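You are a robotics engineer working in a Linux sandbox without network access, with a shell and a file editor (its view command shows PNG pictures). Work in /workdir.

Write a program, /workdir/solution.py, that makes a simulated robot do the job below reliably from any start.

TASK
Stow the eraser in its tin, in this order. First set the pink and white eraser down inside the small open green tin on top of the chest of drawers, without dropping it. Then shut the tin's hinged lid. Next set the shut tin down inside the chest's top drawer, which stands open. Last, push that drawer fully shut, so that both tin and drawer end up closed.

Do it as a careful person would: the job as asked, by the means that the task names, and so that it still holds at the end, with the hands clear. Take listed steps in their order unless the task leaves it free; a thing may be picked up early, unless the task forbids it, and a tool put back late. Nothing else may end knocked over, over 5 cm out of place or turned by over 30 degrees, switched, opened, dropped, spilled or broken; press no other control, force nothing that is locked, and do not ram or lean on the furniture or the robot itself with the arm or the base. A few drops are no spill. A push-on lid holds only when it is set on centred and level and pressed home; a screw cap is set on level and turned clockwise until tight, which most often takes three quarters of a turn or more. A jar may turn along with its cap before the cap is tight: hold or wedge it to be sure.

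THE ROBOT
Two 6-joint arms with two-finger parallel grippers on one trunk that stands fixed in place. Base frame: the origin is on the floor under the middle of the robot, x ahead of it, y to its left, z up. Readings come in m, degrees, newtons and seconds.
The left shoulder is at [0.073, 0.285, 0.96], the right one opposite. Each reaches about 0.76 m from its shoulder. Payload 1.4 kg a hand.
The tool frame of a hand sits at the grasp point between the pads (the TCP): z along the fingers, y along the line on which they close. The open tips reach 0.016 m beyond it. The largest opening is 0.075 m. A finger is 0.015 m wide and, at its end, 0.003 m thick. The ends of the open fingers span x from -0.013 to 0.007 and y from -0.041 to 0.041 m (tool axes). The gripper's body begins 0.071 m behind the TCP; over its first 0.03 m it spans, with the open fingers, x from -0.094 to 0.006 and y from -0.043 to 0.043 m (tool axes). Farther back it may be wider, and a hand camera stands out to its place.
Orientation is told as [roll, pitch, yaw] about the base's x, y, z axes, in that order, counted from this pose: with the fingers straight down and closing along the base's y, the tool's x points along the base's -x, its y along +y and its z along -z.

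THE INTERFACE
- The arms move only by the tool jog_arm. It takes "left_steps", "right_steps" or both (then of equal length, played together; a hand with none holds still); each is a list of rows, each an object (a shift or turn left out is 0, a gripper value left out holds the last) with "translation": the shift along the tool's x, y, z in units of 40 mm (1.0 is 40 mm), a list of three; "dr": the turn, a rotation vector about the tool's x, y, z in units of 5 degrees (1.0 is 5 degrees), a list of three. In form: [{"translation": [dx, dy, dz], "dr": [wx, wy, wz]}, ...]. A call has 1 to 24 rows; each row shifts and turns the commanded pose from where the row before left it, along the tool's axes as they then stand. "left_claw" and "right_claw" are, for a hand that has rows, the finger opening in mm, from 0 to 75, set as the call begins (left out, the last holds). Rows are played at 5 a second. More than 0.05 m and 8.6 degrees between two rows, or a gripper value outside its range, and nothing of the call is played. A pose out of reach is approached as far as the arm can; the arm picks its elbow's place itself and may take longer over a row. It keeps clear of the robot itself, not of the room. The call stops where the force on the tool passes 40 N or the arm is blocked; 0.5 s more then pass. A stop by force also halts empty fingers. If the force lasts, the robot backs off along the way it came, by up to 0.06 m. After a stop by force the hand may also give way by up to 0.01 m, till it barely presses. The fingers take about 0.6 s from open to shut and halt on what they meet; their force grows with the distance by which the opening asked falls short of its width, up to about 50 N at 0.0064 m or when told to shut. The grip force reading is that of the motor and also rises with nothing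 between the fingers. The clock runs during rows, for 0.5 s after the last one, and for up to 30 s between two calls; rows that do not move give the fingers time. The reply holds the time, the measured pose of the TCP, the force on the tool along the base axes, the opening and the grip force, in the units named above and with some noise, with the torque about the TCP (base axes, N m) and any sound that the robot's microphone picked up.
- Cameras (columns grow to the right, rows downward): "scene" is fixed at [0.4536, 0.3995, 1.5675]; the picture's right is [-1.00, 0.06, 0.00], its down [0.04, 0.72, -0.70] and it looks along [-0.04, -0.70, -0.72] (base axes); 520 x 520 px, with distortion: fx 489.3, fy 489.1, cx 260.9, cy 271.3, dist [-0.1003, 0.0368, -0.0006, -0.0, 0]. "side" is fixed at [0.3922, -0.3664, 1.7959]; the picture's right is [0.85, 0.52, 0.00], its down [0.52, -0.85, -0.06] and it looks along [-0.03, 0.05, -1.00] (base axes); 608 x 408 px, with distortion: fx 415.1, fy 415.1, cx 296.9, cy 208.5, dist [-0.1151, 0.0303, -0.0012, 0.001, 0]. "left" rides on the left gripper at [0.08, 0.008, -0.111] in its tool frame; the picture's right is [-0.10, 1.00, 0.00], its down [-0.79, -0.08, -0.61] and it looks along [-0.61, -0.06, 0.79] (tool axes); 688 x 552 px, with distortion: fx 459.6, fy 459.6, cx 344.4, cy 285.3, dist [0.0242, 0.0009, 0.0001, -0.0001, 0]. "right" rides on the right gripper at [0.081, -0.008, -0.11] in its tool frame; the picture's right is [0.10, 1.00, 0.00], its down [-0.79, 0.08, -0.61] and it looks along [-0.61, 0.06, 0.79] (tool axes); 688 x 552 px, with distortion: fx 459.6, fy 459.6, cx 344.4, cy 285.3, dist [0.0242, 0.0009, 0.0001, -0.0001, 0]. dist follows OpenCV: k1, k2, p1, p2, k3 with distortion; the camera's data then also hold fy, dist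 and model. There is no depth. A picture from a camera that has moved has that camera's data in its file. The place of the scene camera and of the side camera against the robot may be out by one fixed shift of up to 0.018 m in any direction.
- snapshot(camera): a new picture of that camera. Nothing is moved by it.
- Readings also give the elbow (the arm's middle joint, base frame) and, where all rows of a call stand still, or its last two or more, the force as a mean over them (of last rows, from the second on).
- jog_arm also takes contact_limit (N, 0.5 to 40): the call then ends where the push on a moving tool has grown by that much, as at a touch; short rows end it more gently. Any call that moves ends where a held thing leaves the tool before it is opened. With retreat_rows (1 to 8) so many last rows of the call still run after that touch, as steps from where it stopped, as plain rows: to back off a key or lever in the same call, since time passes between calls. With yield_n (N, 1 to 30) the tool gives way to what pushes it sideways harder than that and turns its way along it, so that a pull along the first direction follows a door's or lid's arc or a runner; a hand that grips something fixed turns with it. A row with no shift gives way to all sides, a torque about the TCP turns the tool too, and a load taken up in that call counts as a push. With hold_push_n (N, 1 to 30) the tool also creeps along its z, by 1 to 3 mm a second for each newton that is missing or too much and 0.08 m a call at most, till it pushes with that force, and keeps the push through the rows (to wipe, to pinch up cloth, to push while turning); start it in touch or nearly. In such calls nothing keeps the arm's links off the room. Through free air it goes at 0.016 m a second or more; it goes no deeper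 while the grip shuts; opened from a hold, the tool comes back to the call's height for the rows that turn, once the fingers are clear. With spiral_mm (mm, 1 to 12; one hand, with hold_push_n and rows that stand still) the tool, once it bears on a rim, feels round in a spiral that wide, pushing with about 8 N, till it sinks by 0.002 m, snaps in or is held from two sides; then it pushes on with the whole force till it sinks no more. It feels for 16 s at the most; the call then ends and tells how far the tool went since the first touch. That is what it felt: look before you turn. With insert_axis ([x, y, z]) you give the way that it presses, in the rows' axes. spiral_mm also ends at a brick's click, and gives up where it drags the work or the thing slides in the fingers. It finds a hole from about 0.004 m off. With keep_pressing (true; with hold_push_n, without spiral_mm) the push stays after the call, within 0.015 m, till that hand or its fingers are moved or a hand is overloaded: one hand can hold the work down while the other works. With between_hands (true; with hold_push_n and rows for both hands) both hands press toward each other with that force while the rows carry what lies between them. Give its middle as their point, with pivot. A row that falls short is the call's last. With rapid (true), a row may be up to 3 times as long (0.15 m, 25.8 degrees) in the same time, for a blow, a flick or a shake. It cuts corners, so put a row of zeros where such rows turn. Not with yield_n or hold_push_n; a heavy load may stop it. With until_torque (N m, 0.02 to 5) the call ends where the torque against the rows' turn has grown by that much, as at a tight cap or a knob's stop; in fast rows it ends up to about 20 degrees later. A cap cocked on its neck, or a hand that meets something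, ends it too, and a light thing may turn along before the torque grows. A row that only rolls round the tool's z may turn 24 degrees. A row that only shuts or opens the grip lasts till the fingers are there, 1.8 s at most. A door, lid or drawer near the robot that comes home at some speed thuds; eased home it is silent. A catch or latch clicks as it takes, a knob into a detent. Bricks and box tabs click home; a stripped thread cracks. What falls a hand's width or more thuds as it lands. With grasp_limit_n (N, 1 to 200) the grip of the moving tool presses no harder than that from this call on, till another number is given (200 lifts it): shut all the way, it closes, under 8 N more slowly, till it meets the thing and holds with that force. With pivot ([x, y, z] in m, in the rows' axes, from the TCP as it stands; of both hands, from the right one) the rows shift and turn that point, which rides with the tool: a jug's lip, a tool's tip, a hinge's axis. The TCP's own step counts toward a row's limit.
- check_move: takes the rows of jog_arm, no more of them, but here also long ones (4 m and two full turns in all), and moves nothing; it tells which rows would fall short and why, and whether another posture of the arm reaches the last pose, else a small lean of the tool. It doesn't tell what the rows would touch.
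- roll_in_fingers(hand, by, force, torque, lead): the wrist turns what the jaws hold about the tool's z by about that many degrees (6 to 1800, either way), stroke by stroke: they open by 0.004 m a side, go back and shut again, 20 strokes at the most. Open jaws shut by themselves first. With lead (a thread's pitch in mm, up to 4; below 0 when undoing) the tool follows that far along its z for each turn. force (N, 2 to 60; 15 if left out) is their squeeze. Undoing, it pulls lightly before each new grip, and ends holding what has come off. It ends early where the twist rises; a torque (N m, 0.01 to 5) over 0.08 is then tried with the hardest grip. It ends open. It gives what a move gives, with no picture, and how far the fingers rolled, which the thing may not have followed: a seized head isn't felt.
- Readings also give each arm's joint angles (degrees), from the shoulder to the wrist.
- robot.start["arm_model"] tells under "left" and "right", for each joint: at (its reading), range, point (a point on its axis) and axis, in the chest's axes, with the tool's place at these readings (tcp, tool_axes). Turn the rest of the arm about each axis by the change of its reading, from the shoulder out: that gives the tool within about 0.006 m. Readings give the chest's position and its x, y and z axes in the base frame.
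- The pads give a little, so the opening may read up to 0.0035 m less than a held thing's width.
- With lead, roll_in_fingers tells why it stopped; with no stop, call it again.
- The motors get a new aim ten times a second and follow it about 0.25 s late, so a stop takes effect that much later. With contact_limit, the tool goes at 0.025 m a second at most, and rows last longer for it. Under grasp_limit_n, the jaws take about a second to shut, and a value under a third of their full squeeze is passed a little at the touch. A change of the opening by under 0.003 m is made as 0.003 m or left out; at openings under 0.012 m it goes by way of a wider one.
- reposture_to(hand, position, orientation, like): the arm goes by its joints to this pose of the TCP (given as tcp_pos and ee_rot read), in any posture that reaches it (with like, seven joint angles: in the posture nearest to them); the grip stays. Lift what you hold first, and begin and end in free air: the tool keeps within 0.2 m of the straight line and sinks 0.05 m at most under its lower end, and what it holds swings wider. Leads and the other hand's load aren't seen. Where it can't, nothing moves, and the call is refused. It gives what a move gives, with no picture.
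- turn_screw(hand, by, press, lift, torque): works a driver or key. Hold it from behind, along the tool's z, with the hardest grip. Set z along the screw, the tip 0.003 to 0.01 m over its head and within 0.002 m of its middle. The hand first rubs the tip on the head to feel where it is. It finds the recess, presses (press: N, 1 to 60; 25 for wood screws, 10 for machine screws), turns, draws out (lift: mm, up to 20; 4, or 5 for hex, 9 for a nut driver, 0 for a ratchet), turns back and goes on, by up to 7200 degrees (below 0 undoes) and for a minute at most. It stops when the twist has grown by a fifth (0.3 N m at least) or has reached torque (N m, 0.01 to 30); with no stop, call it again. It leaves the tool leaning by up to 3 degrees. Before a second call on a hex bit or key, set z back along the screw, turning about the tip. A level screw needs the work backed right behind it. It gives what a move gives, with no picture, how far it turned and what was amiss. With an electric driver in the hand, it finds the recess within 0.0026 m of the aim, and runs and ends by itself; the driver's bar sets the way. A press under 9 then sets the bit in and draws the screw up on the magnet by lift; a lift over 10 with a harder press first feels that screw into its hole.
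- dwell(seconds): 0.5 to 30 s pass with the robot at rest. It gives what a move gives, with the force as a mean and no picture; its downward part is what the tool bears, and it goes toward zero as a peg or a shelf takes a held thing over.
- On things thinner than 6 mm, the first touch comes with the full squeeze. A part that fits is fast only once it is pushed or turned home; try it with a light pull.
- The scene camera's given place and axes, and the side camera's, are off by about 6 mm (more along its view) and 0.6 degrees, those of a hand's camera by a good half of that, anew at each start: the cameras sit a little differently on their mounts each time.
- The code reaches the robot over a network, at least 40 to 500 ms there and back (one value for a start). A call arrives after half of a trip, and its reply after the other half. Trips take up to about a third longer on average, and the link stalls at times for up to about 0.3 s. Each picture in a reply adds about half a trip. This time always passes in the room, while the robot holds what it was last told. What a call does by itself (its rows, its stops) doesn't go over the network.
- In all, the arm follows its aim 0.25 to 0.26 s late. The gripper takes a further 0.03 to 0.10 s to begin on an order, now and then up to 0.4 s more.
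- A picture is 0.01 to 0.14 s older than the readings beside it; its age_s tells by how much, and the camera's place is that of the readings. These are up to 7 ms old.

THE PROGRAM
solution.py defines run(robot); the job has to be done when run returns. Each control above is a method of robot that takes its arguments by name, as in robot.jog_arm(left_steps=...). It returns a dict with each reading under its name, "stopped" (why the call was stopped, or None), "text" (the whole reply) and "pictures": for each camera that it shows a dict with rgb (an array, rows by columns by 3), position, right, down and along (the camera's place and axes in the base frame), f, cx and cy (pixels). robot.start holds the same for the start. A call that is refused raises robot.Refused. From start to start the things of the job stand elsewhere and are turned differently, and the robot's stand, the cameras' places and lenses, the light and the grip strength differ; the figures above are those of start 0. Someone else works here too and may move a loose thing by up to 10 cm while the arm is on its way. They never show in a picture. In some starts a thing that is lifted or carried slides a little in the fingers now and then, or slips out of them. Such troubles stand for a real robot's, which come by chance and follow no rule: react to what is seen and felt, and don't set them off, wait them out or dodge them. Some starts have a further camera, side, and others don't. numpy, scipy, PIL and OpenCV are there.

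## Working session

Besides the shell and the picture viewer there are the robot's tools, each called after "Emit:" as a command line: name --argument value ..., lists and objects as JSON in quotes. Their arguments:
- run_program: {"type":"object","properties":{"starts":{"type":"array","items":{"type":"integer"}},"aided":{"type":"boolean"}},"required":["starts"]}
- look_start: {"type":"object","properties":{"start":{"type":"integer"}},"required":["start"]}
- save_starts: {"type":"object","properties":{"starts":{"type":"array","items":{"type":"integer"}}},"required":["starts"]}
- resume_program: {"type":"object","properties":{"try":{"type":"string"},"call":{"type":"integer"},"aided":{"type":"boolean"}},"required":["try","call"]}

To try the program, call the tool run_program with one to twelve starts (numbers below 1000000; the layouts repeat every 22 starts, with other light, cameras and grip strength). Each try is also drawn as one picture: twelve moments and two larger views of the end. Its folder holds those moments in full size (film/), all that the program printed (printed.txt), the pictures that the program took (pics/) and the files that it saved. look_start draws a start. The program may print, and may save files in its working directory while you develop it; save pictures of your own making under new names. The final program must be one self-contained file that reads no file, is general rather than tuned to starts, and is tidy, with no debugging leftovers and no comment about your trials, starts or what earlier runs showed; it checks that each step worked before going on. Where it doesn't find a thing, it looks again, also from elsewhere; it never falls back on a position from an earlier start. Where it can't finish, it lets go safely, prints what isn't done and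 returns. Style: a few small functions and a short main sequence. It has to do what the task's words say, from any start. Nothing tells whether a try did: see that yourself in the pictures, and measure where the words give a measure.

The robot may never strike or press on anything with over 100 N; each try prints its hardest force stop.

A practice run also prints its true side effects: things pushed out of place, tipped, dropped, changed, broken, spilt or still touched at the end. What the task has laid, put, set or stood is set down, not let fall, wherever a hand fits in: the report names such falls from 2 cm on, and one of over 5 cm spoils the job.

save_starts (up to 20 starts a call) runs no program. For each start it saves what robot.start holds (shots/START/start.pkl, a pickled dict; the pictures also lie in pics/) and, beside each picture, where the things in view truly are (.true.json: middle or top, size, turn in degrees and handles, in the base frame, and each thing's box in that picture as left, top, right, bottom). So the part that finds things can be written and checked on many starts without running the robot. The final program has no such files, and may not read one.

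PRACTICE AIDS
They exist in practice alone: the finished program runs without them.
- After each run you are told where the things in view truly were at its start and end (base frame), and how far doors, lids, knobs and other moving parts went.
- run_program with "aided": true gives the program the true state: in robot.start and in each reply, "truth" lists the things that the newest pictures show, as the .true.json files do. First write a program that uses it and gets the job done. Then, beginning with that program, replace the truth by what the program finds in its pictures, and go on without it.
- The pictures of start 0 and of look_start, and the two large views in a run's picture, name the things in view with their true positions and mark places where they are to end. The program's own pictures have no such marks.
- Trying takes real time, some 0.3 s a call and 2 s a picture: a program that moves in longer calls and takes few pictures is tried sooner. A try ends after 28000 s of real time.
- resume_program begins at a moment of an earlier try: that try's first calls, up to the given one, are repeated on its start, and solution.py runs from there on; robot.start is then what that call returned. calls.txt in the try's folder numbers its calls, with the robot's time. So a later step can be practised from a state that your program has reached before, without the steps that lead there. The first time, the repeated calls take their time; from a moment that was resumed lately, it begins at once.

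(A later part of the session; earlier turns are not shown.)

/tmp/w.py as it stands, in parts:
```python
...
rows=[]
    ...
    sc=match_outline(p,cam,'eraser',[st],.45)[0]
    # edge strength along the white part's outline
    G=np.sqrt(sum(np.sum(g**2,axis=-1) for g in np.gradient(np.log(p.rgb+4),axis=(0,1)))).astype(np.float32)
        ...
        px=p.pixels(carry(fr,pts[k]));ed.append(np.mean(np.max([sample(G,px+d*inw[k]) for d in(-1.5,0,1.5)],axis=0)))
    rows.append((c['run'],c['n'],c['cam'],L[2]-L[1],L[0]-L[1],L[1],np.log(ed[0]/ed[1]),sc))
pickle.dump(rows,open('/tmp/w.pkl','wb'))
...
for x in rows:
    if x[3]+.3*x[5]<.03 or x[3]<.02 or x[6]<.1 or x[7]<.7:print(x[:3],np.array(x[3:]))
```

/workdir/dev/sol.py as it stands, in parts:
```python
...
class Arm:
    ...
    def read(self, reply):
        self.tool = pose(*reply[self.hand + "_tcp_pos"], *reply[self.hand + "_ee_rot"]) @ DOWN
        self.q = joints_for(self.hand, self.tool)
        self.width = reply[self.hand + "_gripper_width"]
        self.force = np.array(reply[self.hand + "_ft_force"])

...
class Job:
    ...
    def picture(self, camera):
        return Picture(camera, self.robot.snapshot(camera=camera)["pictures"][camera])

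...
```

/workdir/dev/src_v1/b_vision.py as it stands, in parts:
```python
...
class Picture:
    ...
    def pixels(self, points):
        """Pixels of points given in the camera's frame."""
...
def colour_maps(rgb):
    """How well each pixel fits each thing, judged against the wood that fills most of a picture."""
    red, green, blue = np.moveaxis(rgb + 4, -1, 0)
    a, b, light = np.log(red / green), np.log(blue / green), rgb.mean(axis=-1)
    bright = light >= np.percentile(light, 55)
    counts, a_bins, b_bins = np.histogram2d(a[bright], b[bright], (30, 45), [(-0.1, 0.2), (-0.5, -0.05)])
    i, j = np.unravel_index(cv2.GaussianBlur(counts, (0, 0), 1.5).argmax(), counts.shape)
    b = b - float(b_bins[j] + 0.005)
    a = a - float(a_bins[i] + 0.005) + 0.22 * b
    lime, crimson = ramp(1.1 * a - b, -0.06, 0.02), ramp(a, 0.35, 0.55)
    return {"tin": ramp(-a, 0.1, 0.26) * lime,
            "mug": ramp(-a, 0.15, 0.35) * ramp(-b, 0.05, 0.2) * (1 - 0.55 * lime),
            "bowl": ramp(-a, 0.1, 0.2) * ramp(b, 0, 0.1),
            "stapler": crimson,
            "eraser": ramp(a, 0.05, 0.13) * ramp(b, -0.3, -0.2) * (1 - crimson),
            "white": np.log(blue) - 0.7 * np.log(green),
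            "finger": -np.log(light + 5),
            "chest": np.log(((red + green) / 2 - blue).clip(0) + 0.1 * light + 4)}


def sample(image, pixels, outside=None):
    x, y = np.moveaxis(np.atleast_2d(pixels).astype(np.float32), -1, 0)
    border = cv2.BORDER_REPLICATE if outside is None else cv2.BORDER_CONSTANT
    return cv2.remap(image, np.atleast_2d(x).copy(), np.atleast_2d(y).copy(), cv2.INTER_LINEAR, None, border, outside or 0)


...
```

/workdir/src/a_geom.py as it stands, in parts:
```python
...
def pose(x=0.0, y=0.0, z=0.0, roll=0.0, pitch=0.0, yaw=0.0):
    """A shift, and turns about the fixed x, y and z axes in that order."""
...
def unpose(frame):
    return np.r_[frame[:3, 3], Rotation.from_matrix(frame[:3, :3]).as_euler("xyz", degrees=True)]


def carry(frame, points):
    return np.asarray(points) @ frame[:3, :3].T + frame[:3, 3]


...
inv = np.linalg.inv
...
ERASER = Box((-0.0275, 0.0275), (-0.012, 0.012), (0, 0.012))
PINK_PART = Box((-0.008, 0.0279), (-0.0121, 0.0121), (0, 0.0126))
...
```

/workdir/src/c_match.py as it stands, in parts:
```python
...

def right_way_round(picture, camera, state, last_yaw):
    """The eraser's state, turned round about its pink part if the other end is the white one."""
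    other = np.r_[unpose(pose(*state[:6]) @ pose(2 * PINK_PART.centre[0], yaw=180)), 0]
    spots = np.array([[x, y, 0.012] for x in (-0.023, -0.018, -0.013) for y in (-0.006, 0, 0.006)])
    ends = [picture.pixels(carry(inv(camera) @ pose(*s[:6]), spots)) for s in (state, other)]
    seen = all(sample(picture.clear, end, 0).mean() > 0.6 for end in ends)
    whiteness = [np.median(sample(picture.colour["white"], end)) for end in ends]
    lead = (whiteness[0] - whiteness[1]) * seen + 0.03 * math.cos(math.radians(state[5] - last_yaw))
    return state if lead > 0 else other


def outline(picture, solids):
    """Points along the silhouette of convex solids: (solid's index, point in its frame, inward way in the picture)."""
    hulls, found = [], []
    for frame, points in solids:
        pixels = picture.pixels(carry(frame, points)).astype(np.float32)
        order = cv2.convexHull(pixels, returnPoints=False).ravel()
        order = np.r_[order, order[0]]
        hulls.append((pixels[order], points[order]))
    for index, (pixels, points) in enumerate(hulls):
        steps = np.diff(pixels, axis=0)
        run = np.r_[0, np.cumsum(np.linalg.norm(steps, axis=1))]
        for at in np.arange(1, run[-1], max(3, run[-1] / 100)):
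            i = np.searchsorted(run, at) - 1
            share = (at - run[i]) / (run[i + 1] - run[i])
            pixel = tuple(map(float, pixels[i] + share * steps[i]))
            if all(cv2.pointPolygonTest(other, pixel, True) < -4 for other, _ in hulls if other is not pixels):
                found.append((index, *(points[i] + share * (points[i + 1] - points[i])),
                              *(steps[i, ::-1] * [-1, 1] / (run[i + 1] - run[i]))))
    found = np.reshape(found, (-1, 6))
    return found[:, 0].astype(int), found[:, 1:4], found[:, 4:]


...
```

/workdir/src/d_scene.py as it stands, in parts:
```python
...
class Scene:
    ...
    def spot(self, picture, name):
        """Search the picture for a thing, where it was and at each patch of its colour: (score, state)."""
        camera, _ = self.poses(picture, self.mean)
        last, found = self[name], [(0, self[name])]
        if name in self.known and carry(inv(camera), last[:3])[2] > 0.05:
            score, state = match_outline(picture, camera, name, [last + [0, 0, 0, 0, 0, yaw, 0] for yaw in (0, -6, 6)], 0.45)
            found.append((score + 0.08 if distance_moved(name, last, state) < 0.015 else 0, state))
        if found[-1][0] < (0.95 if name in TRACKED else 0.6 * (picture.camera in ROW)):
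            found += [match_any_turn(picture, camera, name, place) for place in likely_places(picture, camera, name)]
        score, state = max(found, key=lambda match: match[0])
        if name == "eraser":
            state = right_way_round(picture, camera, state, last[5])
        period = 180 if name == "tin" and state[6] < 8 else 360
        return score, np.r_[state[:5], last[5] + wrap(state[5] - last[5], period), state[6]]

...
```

```bash
cd /workdir && python - <<'E'
p='src/c_match.py';s=open(p).read()
a=s.index('def right_way_round');b=s.index('def outline')
s=s[:a]+'''def whiteness(picture, frame):
    """How much the end of an eraser in this pose looks white rather than like bare wood; nan if it is hidden."""
    spots = picture.pixels(carry(frame, [[x, y, 0.012] for x in (-0.023, -0.018, -0.013) for y in (-0.006, 0, 0.006)]))
    if sample(picture.clear, spots, 0).mean() < 0.6:
        return math.nan
    _, points, inward = outline(picture, [(frame, ERASER.points)])
    end = points[:, 0] < -0.012
    rim = picture.pixels(carry(frame, points[end]))
    inside, outside, top = (np.log(sample(picture.rgb, pixels)[0] + 4) for pixels in (rim + 2 * inward[end], rim - 2 * inward[end], spots))
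    return 10 * np.median(top[:, 2] - top[:, 1]) + math.log(np.abs(inside - outside).mean() + 0.01) / 2


def right_way_round(picture, camera, state, leaning):
    """The eraser's state, turned round about its pink part if the other end is by more than this leaning the white one."""
    other = np.r_[unpose(pose(*state[:6]) @ pose(2 * PINK_PART.centre[0], yaw=180)), 0]
    this, that = (whiteness(picture, inv(camera) @ pose(*option[:6])) for option in (state, other))
    return state if np.nan_to_num(this - that) + leaning >= 0 else other


'''+s[b:]
open(p,'w').write(s)
p='src/d_scene.py';s=open(p).read()
s=s.replace('''        if name == "eraser":
            state = right_way_round(picture, camera, state, last[5])
''','''        if name == "eraser" and score > 0.5:
            state = right_way_round(picture, camera, state, 0.7 * math.cos(math.radians(state[5] - last[5])) * (name in self.known))
''')
open(p,'w').write(s)
p='src/b_vision.py';s=open(p).read()
s=s.replace('''            "white": np.log(blue) - 0.7 * np.log(green),\n''','')
open(p,'w').write(s)
s=open('/tmp/w.py').read()
a=s.index('    # edge str');b=s.index('    rows.append')
s=s[:a]+"    w=[whiteness(p,inv(cam)@pose(*s[:6])) for s in(st,flip(st))];ed=[np.exp(w[0]),np.exp(w[1])]\n"+s[b:]
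s=s.replace("if x[3]+.3*x[5]<.03 or x[3]<.02 or x[6]<.1 or x[7]<.7","if x[6]<.7")
open('/tmp/w.py','w').write(s)
E
dev/mk.sh; python /tmp/w.py
```

```text
scene 14
[[ 0.04  -0.163 -0.03   0.645  0.342]
 [ 0.042 -0.151  0.058  0.688  0.652]
 [ 0.053 -0.051  0.132  0.967  0.828]
 [ 0.062 -0.028  0.263  1.157  0.847]
 [ 0.078 -0.008  0.514  1.474  0.857]
 [ 0.146  0.014  0.707  1.645  0.865]]
side 17
[[-0.03  -0.064 -0.341 -0.31   0.   ]
 [-0.02  -0.028 -0.258  0.066  0.059]
 [ 0.029 -0.016  0.004  0.749  0.621]
 [ 0.059  0.     0.129  1.075  0.779]
 [ 0.067  0.005  0.191  1.332  0.787]
 [ 0.087  0.039  1.358  2.064  0.803]]
right 105
[[-0.057 -0.063 -0.607  0.273  0.897]
 [ 0.06  -0.031 -0.008  1.328  0.917]
 [ 0.069 -0.022  0.09   1.682  0.934]
 [ 0.077 -0.015  0.14   1.918  0.943]
 [ 0.11  -0.01   0.428  2.134  0.948]
 [ 0.247  0.006  1.146  3.76   0.964]]
('008_start4', 16, 'side') [-0.017  0.005  1.358  0.27   0.545]
('008_start4', 39, 'scene') [ 0.045 -0.008  0.106  0.645  0.857]
('009_start0', 15, 'right') [-0.057 -0.008 -0.607  0.273  0.942]
('009_start4', 7, 'side') [-0.     0.     0.004  0.234  0.   ]
('009_start5', 7, 'side') [ 0.051 -0.064 -0.341 -0.31   0.521]
('009_start5', 10, 'side') [-0.03   0.039 -0.238  0.16   0.073]
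```

Emit:
run_program --starts '[1,2,3,7,8,9,10,11,12,13,15,16]' --aided true

```text
start 1: the program ran to its end; ended at 704 s after 150 calls; force stops 0; side effects: eraser tipped; mint tin tipped; mint tin was dropped, not set down; picture: runs/010_start1/film.png
truly, at the start (base frame, m): eraser middle [0.622, -0.345, 0.806], turned -56.0 degrees; mint tin top [0.533, -0.24, 0.802], turned 176.0 degrees; mint tin lid middle [0.524, -0.275, 0.849], turned to 105.0 degrees (shut 0.0, open 105.0); mint tin middle [0.533, -0.24, 0.813], turned 166.0 degrees; top chest drawer inside top [0.537, -0.03, 0.653], turned -90.0 degrees; top chest drawer middle [0.477, -0.03, 0.679], slid to 0.17 (shut 0.0, open 0.343); wash bowl middle [0.575, 0.285, 0.83], turned 180.0 degrees; hairbrush middle [0.538, 0.16, 0.673], turned -90.0 degrees; face towel middle [0.66, 0.04, 0.803], its own corners [[0.801, 0.188, 0.803], [0.524, 0.182, 0.806], [0.523, -0.101, 0.803], [0.804, -0.091, 0.803]], 100% lying open
truly, at the end (base frame, m): eraser middle [0.537, -0.289, 0.806], turned 0.0 degrees; mint tin top [0.428, -0.281, 0.69], turned -75.0 degrees; mint tin lid middle [0.481, -0.287, 0.69], turned to 67.0 degrees (shut 0.0, open 105.0); mint tin middle [0.439, -0.278, 0.69], turned 13.0 degrees; top chest drawer inside top [0.537, -0.03, 0.653], turned -90.0 degrees; top chest drawer middle [0.477, -0.03, 0.679], slid to 0.17 (shut 0.0, open 0.343); wash bowl middle [0.575, 0.285, 0.83], turned 180.0 degrees; mug middle [0.83, -0.32, 0.847], turned -150.0 degrees; stapler middle [0.83, -0.15, 0.816], turned -170.0 degrees; stapler arm middle [0.829, -0.151, 0.841], turned to -0.0 degrees (shut 0.0, open 9.0); face towel middle [0.66, 0.04, 0.803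], its own corners [[0.801, 0.188, 0.803], [0.524, 0.182, 0.806], [0.523, -0.101, 0.803], [0.804, -0.091, 0.803]], 100% lying open; hairbrush middle [0.538, 0.16, 0.673], turned -90.0 degrees; sponge middle [0.791, 0.447, 1.066]
truly, parts that move: mint tin lid turns from 0 (shut) to 105 (open) degrees: 105 at the start, 67 to 105 on the way, 67 at the end; top chest drawer slides from 0 (shut) to 343 (open) mm: 170 at the start, 170 to 170 on the way, 170 at the end; stapler arm turns from 0 (shut) to 9 (open) degrees: -0 at the start, -0 to -0 on the way, -0 at the end
Trying again: the eraser is not where it was
Trying again: the eraser is not to be seen
Trying again: the eraser is not where it was
Trying again: the eraser is not where it was
Trying again: the eraser is not where it was
Trying again: the eraser is not where it was
Not done: set the eraser down in the tin, shut the lid, set the tin down in the drawer, push the drawer shut

start 2: the program ran to its end; ended at 220 s after 77 calls; force stops 0; side effects: none; picture: runs/010_start2/film.png
truly, at the start (base frame, m): eraser middle [0.368, -0.706, 0.806], turned 171.0 degrees; mint tin top [0.429, -0.55, 0.802], turned -9.0 degrees; mint tin lid middle [0.44, -0.516, 0.849], turned to 105.0 degrees (shut 0.0, open 105.0); mint tin middle [0.429, -0.55, 0.813], turned -19.0 degrees; top chest drawer inside top [0.5, -0.33, 0.653], turned -135.0 degrees; top chest drawer middle [0.458, -0.288, 0.679], slid to 0.17 (shut 0.0, open 0.343); mug middle [0.502, -0.742, 0.847], turned 165.0 degrees
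truly, at the end (base frame, m): eraser middle [0.467, -0.444, 0.663], turned -136.0 degrees; mint tin top [0.468, -0.444, 0.654], turned 55.0 degrees; top chest drawer middle [0.578, -0.408, 0.679], slid to -0.0 (shut 0.0, open 0.343); face towel middle [0.636, -0.367, 0.803], its own corners [[0.841, -0.362, 0.803], [0.64, -0.171, 0.806], [0.44, -0.371, 0.803], [0.646, -0.562, 0.803]], 100% lying open; wash bowl middle [0.75, -0.134, 0.83], turned 135.0 degrees; hairbrush middle [0.756, -0.318, 0.673], turned -135.0 degrees; stapler middle [0.622, -0.622, 0.816], turned 145.0 degrees; second chest drawer middle [0.577, -0.408, 0.515], slid to 0.0 (shut 0.0, open 0.343); stapler arm middle [0.621, -0.621, 0.841], turned to -0.0 degrees (shut 0.0, open 9.0)
truly, parts that move: mint tin lid turns from 0 (shut) to 105 (open) degrees: 105 at the start, -0 to 105 on the way, -0 at the end; top chest drawer slides from 0 (shut) to 343 (open) mm: 170 at the start, 0 to 170 on the way, -0 at the end; stapler arm turns from 0 (shut) to 9 (open) degrees: -0 at the start, -0 to -0 on the way, -0 at the end; second chest drawer slides from 0 (shut) to 343 (open) mm: 0 at the start, 0 to 0 on the way, 0 at the end; third chest drawer slides from 0 (shut) to 343 (open) mm: 0 at the start, 0 to 0 on the way, 0 at the end
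Done: the eraser is in the shut tin, and the tin in the shut drawer.

start 3: the program ran to its end; ended at 215 s after 79 calls; force stops 0; side effects: none; picture: runs/010_start3/film.png
truly, at the start (base frame, m): eraser middle [0.405, -0.48, 0.806], turned 80.0 degrees; mint tin top [0.449, -0.35, 0.802], turned 151.0 degrees; mint tin lid middle [0.427, -0.378, 0.849], turned to 105.0 degrees (shut 0.0, open 105.0); mint tin middle [0.449, -0.35, 0.813], turned 141.0 degrees; top chest drawer middle [0.528, -0.147, 0.679], slid to 0.17 (shut 0.0, open 0.343); mug middle [0.573, -0.601, 0.847], turned 165.0 degrees
truly, at the end (base frame, m): eraser middle [0.547, -0.298, 0.663], turned -135.0 degrees; mint tin top [0.547, -0.298, 0.654], turned -125.0 degrees; mint tin middle [0.547, -0.298, 0.666], turned -135.0 degrees; top chest drawer middle [0.649, -0.267, 0.679], slid to -0.0 (shut 0.0, open 0.343); face towel middle [0.707, -0.226, 0.803], its own corners [[0.912, -0.221, 0.803], [0.711, -0.029, 0.806], [0.51, -0.229, 0.803], [0.716, -0.421, 0.803]], 100% lying open; wash bowl middle [0.82, 0.007, 0.83], turned 135.0 degrees; hairbrush middle [0.827, -0.176, 0.673], turned -135.0 degrees; second chest drawer middle [0.648, -0.266, 0.515], slid to 0.0 (shut 0.0, open 0.343); stapler middle [0.693, -0.481, 0.816], turned 145.0 degrees; stapler arm middle [0.692, -0.48, 0.841], turned to -0.0 degrees (shut 0.0, open 9.0)
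truly, parts that move: mint tin lid turns from 0 (shut) to 105 (open) degrees: 105 at the start, -0 to 105 on the way, -0 at the end; top chest drawer slides from 0 (shut) to 343 (open) mm: 170 at the start, 0 to 170 on the way, -0 at the end; stapler arm turns from 0 (shut) to 9 (open) degrees: -0 at the start, -0 to -0 on the way, -0 at the end; second chest drawer slides from 0 (shut) to 343 (open) mm: 0 at the start, 0 to 0 on the way, 0 at the end
Done: the eraser is in the shut tin, and the tin in the shut drawer.

start 7: the program ran to its end; ended at 293 s after 95 calls; force stops 0; side effects: none; picture: runs/010_start7/film.png
truly, at the start (base frame, m): eraser middle [0.621, -0.328, 0.806], turned -126.0 degrees; mint tin top [0.517, -0.232, 0.802], turned 7.0 degrees; mint tin lid middle [0.519, -0.196, 0.849], turned to 105.0 degrees (shut 0.0, open 105.0); mint tin middle [0.517, -0.232, 0.813], turned -3.0 degrees; top chest drawer inside top [0.537, -0.03, 0.653], turned -90.0 degrees; top chest drawer middle [0.477, -0.03, 0.679], slid to 0.17 (shut 0.0, open 0.343); wash bowl middle [0.575, 0.285, 0.83], turned 180.0 degrees; hairbrush middle [0.538, 0.16, 0.673], turned -90.0 degrees; face towel middle [0.66, 0.04, 0.803], its own corners [[0.801, 0.188, 0.803], [0.524, 0.182, 0.806], [0.523, -0.101, 0.803], [0.804, -0.091, 0.803]], 100% lying open
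truly, at the end (base frame, m): eraser middle [0.594, -0.133, 0.663], turned 91.0 degrees; mint tin lid middle [0.595, -0.133, 0.683], turned to -0.0 degrees (shut 0.0, open 105.0); mint tin middle [0.595, -0.133, 0.666], turned 90.0 degrees; top chest drawer middle [0.647, -0.03, 0.679], slid to -0.0 (shut 0.0, open 0.343); face towel middle [0.66, 0.04, 0.803], its own corners [[0.801, 0.188, 0.803], [0.524, 0.182, 0.806], [0.523, -0.101, 0.803], [0.804, -0.091, 0.803]], 100% lying open; wash bowl middle [0.575, 0.285, 0.83], turned 180.0 degrees; hairbrush middle [0.709, 0.16, 0.673], turned -90.0 degrees; stapler middle [0.83, -0.15, 0.816], turned -170.0 degrees; second chest drawer middle [0.647, -0.03, 0.515], slid to 0.0 (shut 0.0, open 0.343); stapler arm middle [0.829, -0.151, 0.841], turned to -0.0 degrees (shut 0.0, open 9.0)
truly, parts that move: mint tin lid turns from 0 (shut) to 105 (open) degrees: 105 at the start, -0 to 105 on the way, -0 at the end; top chest drawer slides from 0 (shut) to 343 (open) mm: 170 at the start, 0 to 170 on the way, -0 at the end; stapler arm turns from 0 (shut) to 9 (open) degrees: -0 at the start, -0 to -0 on the way, -0 at the end; second chest drawer slides from 0 (shut) to 343 (open) mm: 0 at the start, 0 to 0 on the way, 0 at the end
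Done: the eraser is in the shut tin, and the tin in the shut drawer.

start 8: the program ran to its end; ended at 270 s after 107 calls; force stops 0; side effects: none; picture: runs/010_start8/film.png
truly, at the start (base frame, m): eraser middle [0.539, -0.257, 0.806], turned 49.0 degrees; mint tin top [0.533, -0.143, 0.802], turned 173.0 degrees; mint tin lid middle [0.522, -0.178, 0.849], turned to 105.0 degrees (shut 0.0, open 105.0); mint tin middle [0.533, -0.143, 0.813], turned 163.0 degrees; top chest drawer inside top [0.537, -0.03, 0.653], turned -90.0 degrees; top chest drawer middle [0.477, -0.03, 0.679], slid to 0.17 (shut 0.0, open 0.343); wash bowl middle [0.575, 0.285, 0.83], turned 180.0 degrees; hairbrush middle [0.538, 0.16, 0.673], turned -90.0 degrees; face towel middle [0.66, 0.04, 0.803], its own corners [[0.801, 0.188, 0.803], [0.524, 0.182, 0.806], [0.523, -0.101, 0.803], [0.804, -0.091, 0.803]], 100% lying open
truly, at the end (base frame, m): eraser middle [0.541, -0.258, 0.81], turned 3.0 degrees; mint tin top [0.54, -0.258, 0.802], turned -169.0 degrees; mint tin lid middle [0.54, -0.258, 0.83], turned to -0.0 degrees (shut 0.0, open 105.0); mint tin middle [0.54, -0.258, 0.813], turned -179.0 degrees; top chest drawer inside top [0.537, -0.03, 0.653], turned -90.0 degrees; top chest drawer middle [0.477, -0.03, 0.679], slid to 0.17 (shut 0.0, open 0.343); wash bowl middle [0.575, 0.285, 0.83], turned 180.0 degrees; stapler middle [0.83, -0.15, 0.816], turned -170.0 degrees; mug middle [0.83, -0.32, 0.847], turned -150.0 degrees; stapler arm middle [0.829, -0.151, 0.841], turned to -0.0 degrees (shut 0.0, open 9.0); face towel middle [0.66, 0.04, 0.803], its own corners [[0.801, 0.188, 0.803], [0.523, 0.181, 0.806], [0.523, -0.102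, 0.803], [0.803, -0.092, 0.803]], 100% lying open; hairbrush middle [0.538, 0.16, 0.673], turned -90.0 degrees
truly, parts that move: mint tin lid turns from 0 (shut) to 105 (open) degrees: 105 at the start, -0 to 105 on the way, -0 at the end; top chest drawer slides from 0 (shut) to 343 (open) mm: 170 at the start, 170 to 170 on the way, 170 at the end; stapler arm turns from 0 (shut) to 9 (open) degrees: -0 at the start, -0 to -0 on the way, -0 at the end; second chest drawer slides from 0 (shut) to 343 (open) mm: 0 at the start, 0 to 0 on the way, 0 at the end
Trying again: the chest is not where it was
Trying again: the chest is not where it was
Trying again: the chest is not where it was
Trying again: the chest is not where it was
Trying again: the chest is not where it was
Trying again: the chest is not where it was
Trying again: the chest is not where it was
Trying again: the chest is not where it was
Not done: set the tin down in the drawer, push the drawer shut

start 9: the program ran to its end; ended at 215 s after 77 calls; force stops 0; side effects: none; picture: runs/010_start9/film.png
truly, at the start (base frame, m): eraser middle [0.313, -0.6, 0.806], turned -100.0 degrees; mint tin top [0.411, -0.373, 0.802], turned -106.0 degrees; mint tin lid middle [0.443, -0.388, 0.849], turned to 105.0 degrees (shut 0.0, open 105.0); mint tin middle [0.411, -0.373, 0.813], turned -116.0 degrees; top chest drawer inside top [0.5, -0.26, 0.653], turned -135.0 degrees; top chest drawer middle [0.458, -0.217, 0.679], slid to 0.17 (shut 0.0, open 0.343); mug middle [0.502, -0.672, 0.847], turned 165.0 degrees; stapler arm middle [0.621, -0.551, 0.841], turned to -0.0 degrees (shut 0.0, open 9.0); stapler middle [0.622, -0.552, 0.816], turned 145.0 degrees; face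 towel middle [0.636, -0.296, 0.803], its own corners [[0.841, -0.292, 0.803], [0.64, -0.1, 0.806], [0.44, -0.3, 0.803], [0.646, -0.491, 0.803]], 100% lying open
truly, at the end (base frame, m): eraser middle [0.471, -0.373, 0.663], turned -135.0 degrees; mint tin top [0.468, -0.373, 0.654], turned -125.0 degrees; mint tin lid middle [0.468, -0.373, 0.683], turned to -0.0 degrees (shut 0.0, open 105.0); mint tin middle [0.468, -0.373, 0.666], turned -135.0 degrees; top chest drawer middle [0.578, -0.337, 0.679], slid to -0.0 (shut 0.0, open 0.343); face towel middle [0.636, -0.296, 0.803], its own corners [[0.841, -0.292, 0.803], [0.64, -0.1, 0.806], [0.44, -0.3, 0.803], [0.646, -0.491, 0.803]], 100% lying open; wash bowl middle [0.75, -0.064, 0.83], turned 135.0 degrees; hairbrush middle [0.756, -0.247, 0.673], turned -135.0 degrees; stapler middle [0.622, -0.552, 0.816], turned 145.0 degrees; second chest drawer middle [0.577, -0.337, 0.515], slid to 0.0 (shut 0.0, open 0.343); stapler arm middle [0.621, -0.551, 0.841], turned to -0.0 degrees (shut 0.0, open 9.0)
truly, parts that move: mint tin lid turns from 0 (shut) to 105 (open) degrees: 105 at the start, -0 to 105 on the way, -0 at the end; top chest drawer slides from 0 (shut) to 343 (open) mm: 170 at the start, 0 to 170 on the way, -0 at the end; stapler arm turns from 0 (shut) to 9 (open) degrees: -0 at the start, -0 to -0 on the way, -0 at the end; second chest drawer slides from 0 (shut) to 343 (open) mm: 0 at the start, 0 to 0 on the way, 0 at the end; third chest drawer slides from 0 (shut) to 343 (open) mm: 0 at the start, 0 to 0 on the way, 0 at the end
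Done: the eraser is in the shut tin, and the tin in the shut drawer.

start 10: the program ran to its end; ended at 224 s after 80 calls; force stops 0; side effects: none; picture: runs/010_start10/film.png
truly, at the start (base frame, m): eraser middle [0.525, -0.379, 0.806], turned 107.0 degrees; mint tin top [0.548, -0.201, 0.802], turned 20.0 degrees; mint tin lid middle [0.542, -0.166, 0.849], turned to 105.0 degrees (shut 0.0, open 105.0); mint tin middle [0.548, -0.201, 0.813], turned 10.0 degrees; top chest drawer inside top [0.537, -0.03, 0.653], turned -90.0 degrees; top chest drawer middle [0.477, -0.03, 0.679], slid to 0.17 (shut 0.0, open 0.343); wash bowl middle [0.575, 0.285, 0.83], turned 180.0 degrees; hairbrush middle [0.538, 0.16, 0.673], turned -90.0 degrees; face towel middle [0.66, 0.04, 0.803], its own corners [[0.801, 0.188, 0.803], [0.524, 0.182, 0.806], [0.523, -0.101, 0.803], [0.804, -0.091, 0.803]], 100% lying open
truly, at the end (base frame, m): mint tin lid middle [0.596, -0.127, 0.683], turned to -0.0 degrees (shut 0.0, open 105.0); mint tin middle [0.596, -0.127, 0.666], turned 90.0 degrees; top chest drawer middle [0.647, -0.03, 0.679], slid to -0.0 (shut 0.0, open 0.343); face towel middle [0.66, 0.04, 0.803], its own corners [[0.801, 0.188, 0.803], [0.524, 0.182, 0.806], [0.523, -0.101, 0.803], [0.804, -0.091, 0.803]], 100% lying open; wash bowl middle [0.575, 0.285, 0.83], turned 180.0 degrees; hairbrush middle [0.709, 0.16, 0.673], turned -90.0 degrees; stapler middle [0.83, -0.15, 0.816], turned -170.0 degrees; second chest drawer middle [0.647, -0.03, 0.515], slid to 0.0 (shut 0.0, open 0.343); stapler arm middle [0.829, -0.151, 0.841], turned to -0.0 degrees (shut 0.0, open 9.0)
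truly, parts that move: mint tin lid turns from 0 (shut) to 105 (open) degrees: 105 at the start, -0 to 105 on the way, -0 at the end; top chest drawer slides from 0 (shut) to 343 (open) mm: 170 at the start, 0 to 170 on the way, -0 at the end; stapler arm turns from 0 (shut) to 9 (open) degrees: -0 at the start, -0 to -0 on the way, -0 at the end; second chest drawer slides from 0 (shut) to 343 (open) mm: 0 at the start, 0 to 0 on the way, 0 at the end; third chest drawer slides from 0 (shut) to 343 (open) mm: 0 at the start, 0 to 0 on the way, 0 at the end
Done: the eraser is in the shut tin, and the tin in the shut drawer.

start 11: the program ran to its end; ended at 225 s after 81 calls; force stops 0; side effects: none; picture: runs/010_start11/film.png
truly, at the start (base frame, m): eraser middle [0.28, -0.628, 0.806], turned -147.0 degrees; mint tin top [0.487, -0.489, 0.802], turned 174.0 degrees; mint tin lid middle [0.477, -0.523, 0.849], turned to 105.0 degrees (shut 0.0, open 105.0); mint tin middle [0.487, -0.489, 0.813], turned 164.0 degrees; top chest drawer inside top [0.5, -0.33, 0.653], turned -135.0 degrees; top chest drawer middle [0.458, -0.288, 0.679], slid to 0.17 (shut 0.0, open 0.343); mug middle [0.502, -0.742, 0.847], turned 165.0 degrees
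truly, at the end (base frame, m): mint tin middle [0.473, -0.441, 0.666], turned -135.0 degrees; top chest drawer middle [0.578, -0.408, 0.679], slid to -0.0 (shut 0.0, open 0.343); face towel middle [0.636, -0.367, 0.803], its own corners [[0.841, -0.362, 0.803], [0.64, -0.171, 0.806], [0.44, -0.371, 0.803], [0.646, -0.562, 0.803]], 100% lying open; wash bowl middle [0.75, -0.134, 0.83], turned 135.0 degrees; hairbrush middle [0.756, -0.318, 0.673], turned -135.0 degrees; stapler middle [0.622, -0.622, 0.816], turned 145.0 degrees; second chest drawer middle [0.577, -0.408, 0.515], slid to 0.0 (shut 0.0, open 0.343); stapler arm middle [0.621, -0.621, 0.841], turned to -0.0 degrees (shut 0.0, open 9.0)
truly, parts that move: mint tin lid turns from 0 (shut) to 105 (open) degrees: 105 at the start, -0 to 105 on the way, -0 at the end; top chest drawer slides from 0 (shut) to 343 (open) mm: 170 at the start, 0 to 170 on the way, -0 at the end; stapler arm turns from 0 (shut) to 9 (open) degrees: -0 at the start, -0 to -0 on the way, -0 at the end; second chest drawer slides from 0 (shut) to 343 (open) mm: 0 at the start, 0 to 0 on the way, 0 at the end; third chest drawer slides from 0 (shut) to 343 (open) mm: 0 at the start, 0 to 0 on the way, 0 at the end
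Done: the eraser is in the shut tin, and the tin in the shut drawer.

start 12: the program ran to its end; ended at 231 s after 70 calls; force stops 0; side effects: none; picture: runs/010_start12/film.png
truly, at the start (base frame, m): eraser middle [0.547, -0.576, 0.806], turned 68.0 degrees; mint tin top [0.515, -0.475, 0.802], turned -68.0 degrees; mint tin lid middle [0.55, -0.468, 0.849], turned to 105.0 degrees (shut 0.0, open 105.0); mint tin middle [0.515, -0.475, 0.813], turned -78.0 degrees; top chest drawer inside top [0.571, -0.33, 0.653], turned -135.0 degrees; top chest drawer middle [0.528, -0.288, 0.679], slid to 0.17 (shut 0.0, open 0.343)
truly, at the end (base frame, m): eraser middle [0.513, -0.472, 0.81], turned 102.0 degrees; mint tin top [0.514, -0.475, 0.802], turned -67.0 degrees; mint tin lid middle [0.549, -0.467, 0.849], turned to 105.0 degrees (shut 0.0, open 105.0); mint tin middle [0.514, -0.475, 0.813], turned -77.0 degrees; top chest drawer inside top [0.571, -0.33, 0.653], turned -135.0 degrees; top chest drawer middle [0.528, -0.288, 0.679], slid to 0.17 (shut 0.0, open 0.343); face towel middle [0.707, -0.367, 0.803], its own corners [[0.912, -0.362, 0.803], [0.711, -0.171, 0.806], [0.51, -0.371, 0.803], [0.716, -0.562, 0.803]], 100% lying open; stapler arm middle [0.692, -0.621, 0.841], turned to -0.0 degrees (shut 0.0, open 9.0); stapler middle [0.693, -0.622, 0.816], turned 145.0 degrees; mug middle [0.573, -0.742, 0.847], turned 165.0 degrees; hairbrush middle [0.706, -0.196, 0.673], turned -135.0 degrees; second chest drawer middle [0.648, -0.408, 0.515], slid to 0.0 (shut 0.0, open 0.343); wash bowl middle [0.82, -0.134, 0.83], turned 135.0 degrees; paint box middle [0.961, -0.325, 0.808], turned -135.0 degrees
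truly, parts that move: mint tin lid turns from 0 (shut) to 105 (open) degrees: 105 at the start, 105 to 105 on the way, 105 at the end; top chest drawer slides from 0 (shut) to 343 (open) mm: 170 at the start, 170 to 170 on the way, 170 at the end; stapler arm turns from 0 (shut) to 9 (open) degrees: -0 at the start, -0 to -0 on the way, -0 at the end; second chest drawer slides from 0 (shut) to 343 (open) mm: 0 at the start, 0 to 0 on the way, 0 at the end
Trying again: the tin is not where it was
Trying again: the tin is not where it was
Trying again: the tin is not where it was
Trying again: the tin is not where it was
Trying again: the tin is not where it was
Trying again: the tin is not where it was
Trying again: the tin is not where it was
Trying again: the tin is not where it was
Not done: shut the lid, set the tin down in the drawer, push the drawer shut

start 13: the program ran to its end; ended at 246 s after 80 calls; force stops 0; side effects: none; picture: runs/010_start13/film.png
truly, at the start (base frame, m): eraser middle [0.342, -0.583, 0.806], turned 43.0 degrees; mint tin top [0.448, -0.613, 0.802], turned 95.0 degrees; mint tin lid middle [0.412, -0.61, 0.849], turned to 105.0 degrees (shut 0.0, open 105.0); mint tin middle [0.448, -0.613, 0.813], turned 85.0 degrees; top chest drawer inside top [0.5, -0.401, 0.653], turned -135.0 degrees; top chest drawer middle [0.458, -0.359, 0.679], slid to 0.17 (shut 0.0, open 0.343); face towel middle [0.636, -0.438, 0.803], its own corners [[0.841, -0.433, 0.803], [0.64, -0.241, 0.806], [0.44, -0.441, 0.803], [0.646, -0.633, 0.803]], 100% lying open
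truly, at the end (base frame, m): eraser middle [0.469, -0.515, 0.663], turned -134.0 degrees; mint tin lid middle [0.47, -0.514, 0.683], turned to -0.0 degrees (shut 0.0, open 105.0); top chest drawer middle [0.578, -0.479, 0.679], slid to -0.0 (shut 0.0, open 0.343); face towel middle [0.636, -0.438, 0.803], its own corners [[0.841, -0.433, 0.803], [0.64, -0.241, 0.806], [0.44, -0.441, 0.803], [0.646, -0.633, 0.803]], 100% lying open; wash bowl middle [0.75, -0.205, 0.83], turned 135.0 degrees; hairbrush middle [0.756, -0.388, 0.673], turned -135.0 degrees; stapler middle [0.622, -0.693, 0.816], turned 145.0 degrees; second chest drawer middle [0.577, -0.478, 0.515], slid to 0.0 (shut 0.0, open 0.343); stapler arm middle [0.621, -0.692, 0.841], turned to -0.0 degrees (shut 0.0, open 9.0)
truly, parts that move: mint tin lid turns from 0 (shut) to 105 (open) degrees: 105 at the start, -0 to 105 on the way, -0 at the end; top chest drawer slides from 0 (shut) to 343 (open) mm: 170 at the start, 0 to 170 on the way, -0 at the end; stapler arm turns from 0 (shut) to 9 (open) degrees: -0 at the start, -0 to -0 on the way, -0 at the end; second chest drawer slides from 0 (shut) to 343 (open) mm: 0 at the start, 0 to 0 on the way, 0 at the end; third chest drawer slides from 0 (shut) to 343 (open) mm: 0 at the start, 0 to 0 on the way, 0 at the end
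Done: the eraser is in the shut tin, and the tin in the shut drawer.

start 15: the program ran to its end; ended at 275 s after 91 calls; force stops 0; side effects: none; picture: runs/010_start15/film.png
truly, at the start (base frame, m): eraser middle [0.522, -0.379, 0.806], turned 88.0 degrees; mint tin top [0.519, -0.184, 0.802], turned 173.0 degrees; mint tin lid middle [0.508, -0.219, 0.849], turned to 105.0 degrees (shut 0.0, open 105.0); mint tin middle [0.519, -0.184, 0.813], turned 163.0 degrees; top chest drawer inside top [0.537, -0.03, 0.653], turned -90.0 degrees; top chest drawer middle [0.477, -0.03, 0.679], slid to 0.17 (shut 0.0, open 0.343); wash bowl middle [0.575, 0.285, 0.83], turned 180.0 degrees; hairbrush middle [0.538, 0.16, 0.673], turned -90.0 degrees; face towel middle [0.66, 0.04, 0.803], its own corners [[0.801, 0.188, 0.803], [0.524, 0.182, 0.806], [0.523, -0.101, 0.803], [0.804, -0.091, 0.803]], 100% lying open
truly, at the end (base frame, m): eraser middle [0.596, -0.136, 0.663], turned -90.0 degrees; mint tin lid middle [0.596, -0.135, 0.683], turned to -0.0 degrees (shut 0.0, open 105.0); mint tin middle [0.596, -0.135, 0.666], turned -90.0 degrees; top chest drawer middle [0.647, -0.03, 0.679], slid to -0.0 (shut 0.0, open 0.343); face towel middle [0.66, 0.04, 0.803], its own corners [[0.801, 0.188, 0.803], [0.524, 0.182, 0.806], [0.523, -0.101, 0.803], [0.804, -0.091, 0.803]], 100% lying open; wash bowl middle [0.575, 0.285, 0.83], turned 180.0 degrees; hairbrush middle [0.709, 0.16, 0.673], turned -90.0 degrees; stapler middle [0.83, -0.15, 0.816], turned -170.0 degrees; second chest drawer middle [0.647, -0.03, 0.515], slid to 0.0 (shut 0.0, open 0.343); stapler arm middle [0.829, -0.151, 0.841], turned to -0.0 degrees (shut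 0.0, open 9.0)
truly, parts that move: mint tin lid turns from 0 (shut) to 105 (open) degrees: 105 at the start, -0 to 105 on the way, -0 at the end; top chest drawer slides from 0 (shut) to 343 (open) mm: 170 at the start, 0 to 170 on the way, -0 at the end; stapler arm turns from 0 (shut) to 9 (open) degrees: -0 at the start, -0 to -0 on the way, -0 at the end; second chest drawer slides from 0 (shut) to 343 (open) mm: 0 at the start, 0 to 0 on the way, 0 at the end
Done: the eraser is in the shut tin, and the tin in the shut drawer.

start 16: the program ran to its end; ended at 220 s after 77 calls; force stops 0; side effects: none; picture: runs/010_start16/film.png
truly, at the start (base frame, m): eraser middle [0.438, -0.57, 0.806], turned -35.0 degrees; mint tin top [0.451, -0.431, 0.802], turned 74.0 degrees; mint tin lid middle [0.419, -0.416, 0.849], turned to 105.0 degrees (shut 0.0, open 105.0); mint tin middle [0.451, -0.431, 0.813], turned 64.0 degrees; top chest drawer inside top [0.5, -0.26, 0.653], turned -135.0 degrees; top chest drawer middle [0.458, -0.217, 0.679], slid to 0.17 (shut 0.0, open 0.343); mug middle [0.502, -0.672, 0.847], turned 165.0 degrees
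truly, at the end (base frame, m): eraser middle [0.469, -0.371, 0.663], turned -131.0 degrees; mint tin top [0.47, -0.371, 0.654], turned 56.0 degrees; mint tin lid middle [0.47, -0.371, 0.683], turned to -0.0 degrees (shut 0.0, open 105.0); mint tin middle [0.47, -0.371, 0.666], turned 46.0 degrees; top chest drawer middle [0.578, -0.337, 0.679], slid to -0.0 (shut 0.0, open 0.343); face towel middle [0.636, -0.296, 0.803], its own corners [[0.841, -0.292, 0.803], [0.64, -0.1, 0.806], [0.44, -0.3, 0.803], [0.646, -0.491, 0.803]], 100% lying open; wash bowl middle [0.75, -0.064, 0.83], turned 135.0 degrees; hairbrush middle [0.756, -0.247, 0.673], turned -135.0 degrees; stapler middle [0.622, -0.552, 0.816], turned 145.0 degrees; second chest drawer middle [0.577, -0.337, 0.515], slid to 0.0 (shut 0.0, open 0.343); stapler arm middle [0.621, -0.551, 0.841], turned to -0.0 degrees (shut 0.0, open 9.0)
truly, parts that move: mint tin lid turns from 0 (shut) to 105 (open) degrees: 105 at the start, -0 to 105 on the way, -0 at the end; top chest drawer slides from 0 (shut) to 343 (open) mm: 170 at the start, 0 to 170 on the way, -0 at the end; stapler arm turns from 0 (shut) to 9 (open) degrees: -0 at the start, -0 to -0 on the way, -0 at the end; second chest drawer slides from 0 (shut) to 343 (open) mm: 0 at the start, 0 to 0 on the way, 0 at the end
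Done: the eraser is in the shut tin, and the tin in the shut drawer.
```

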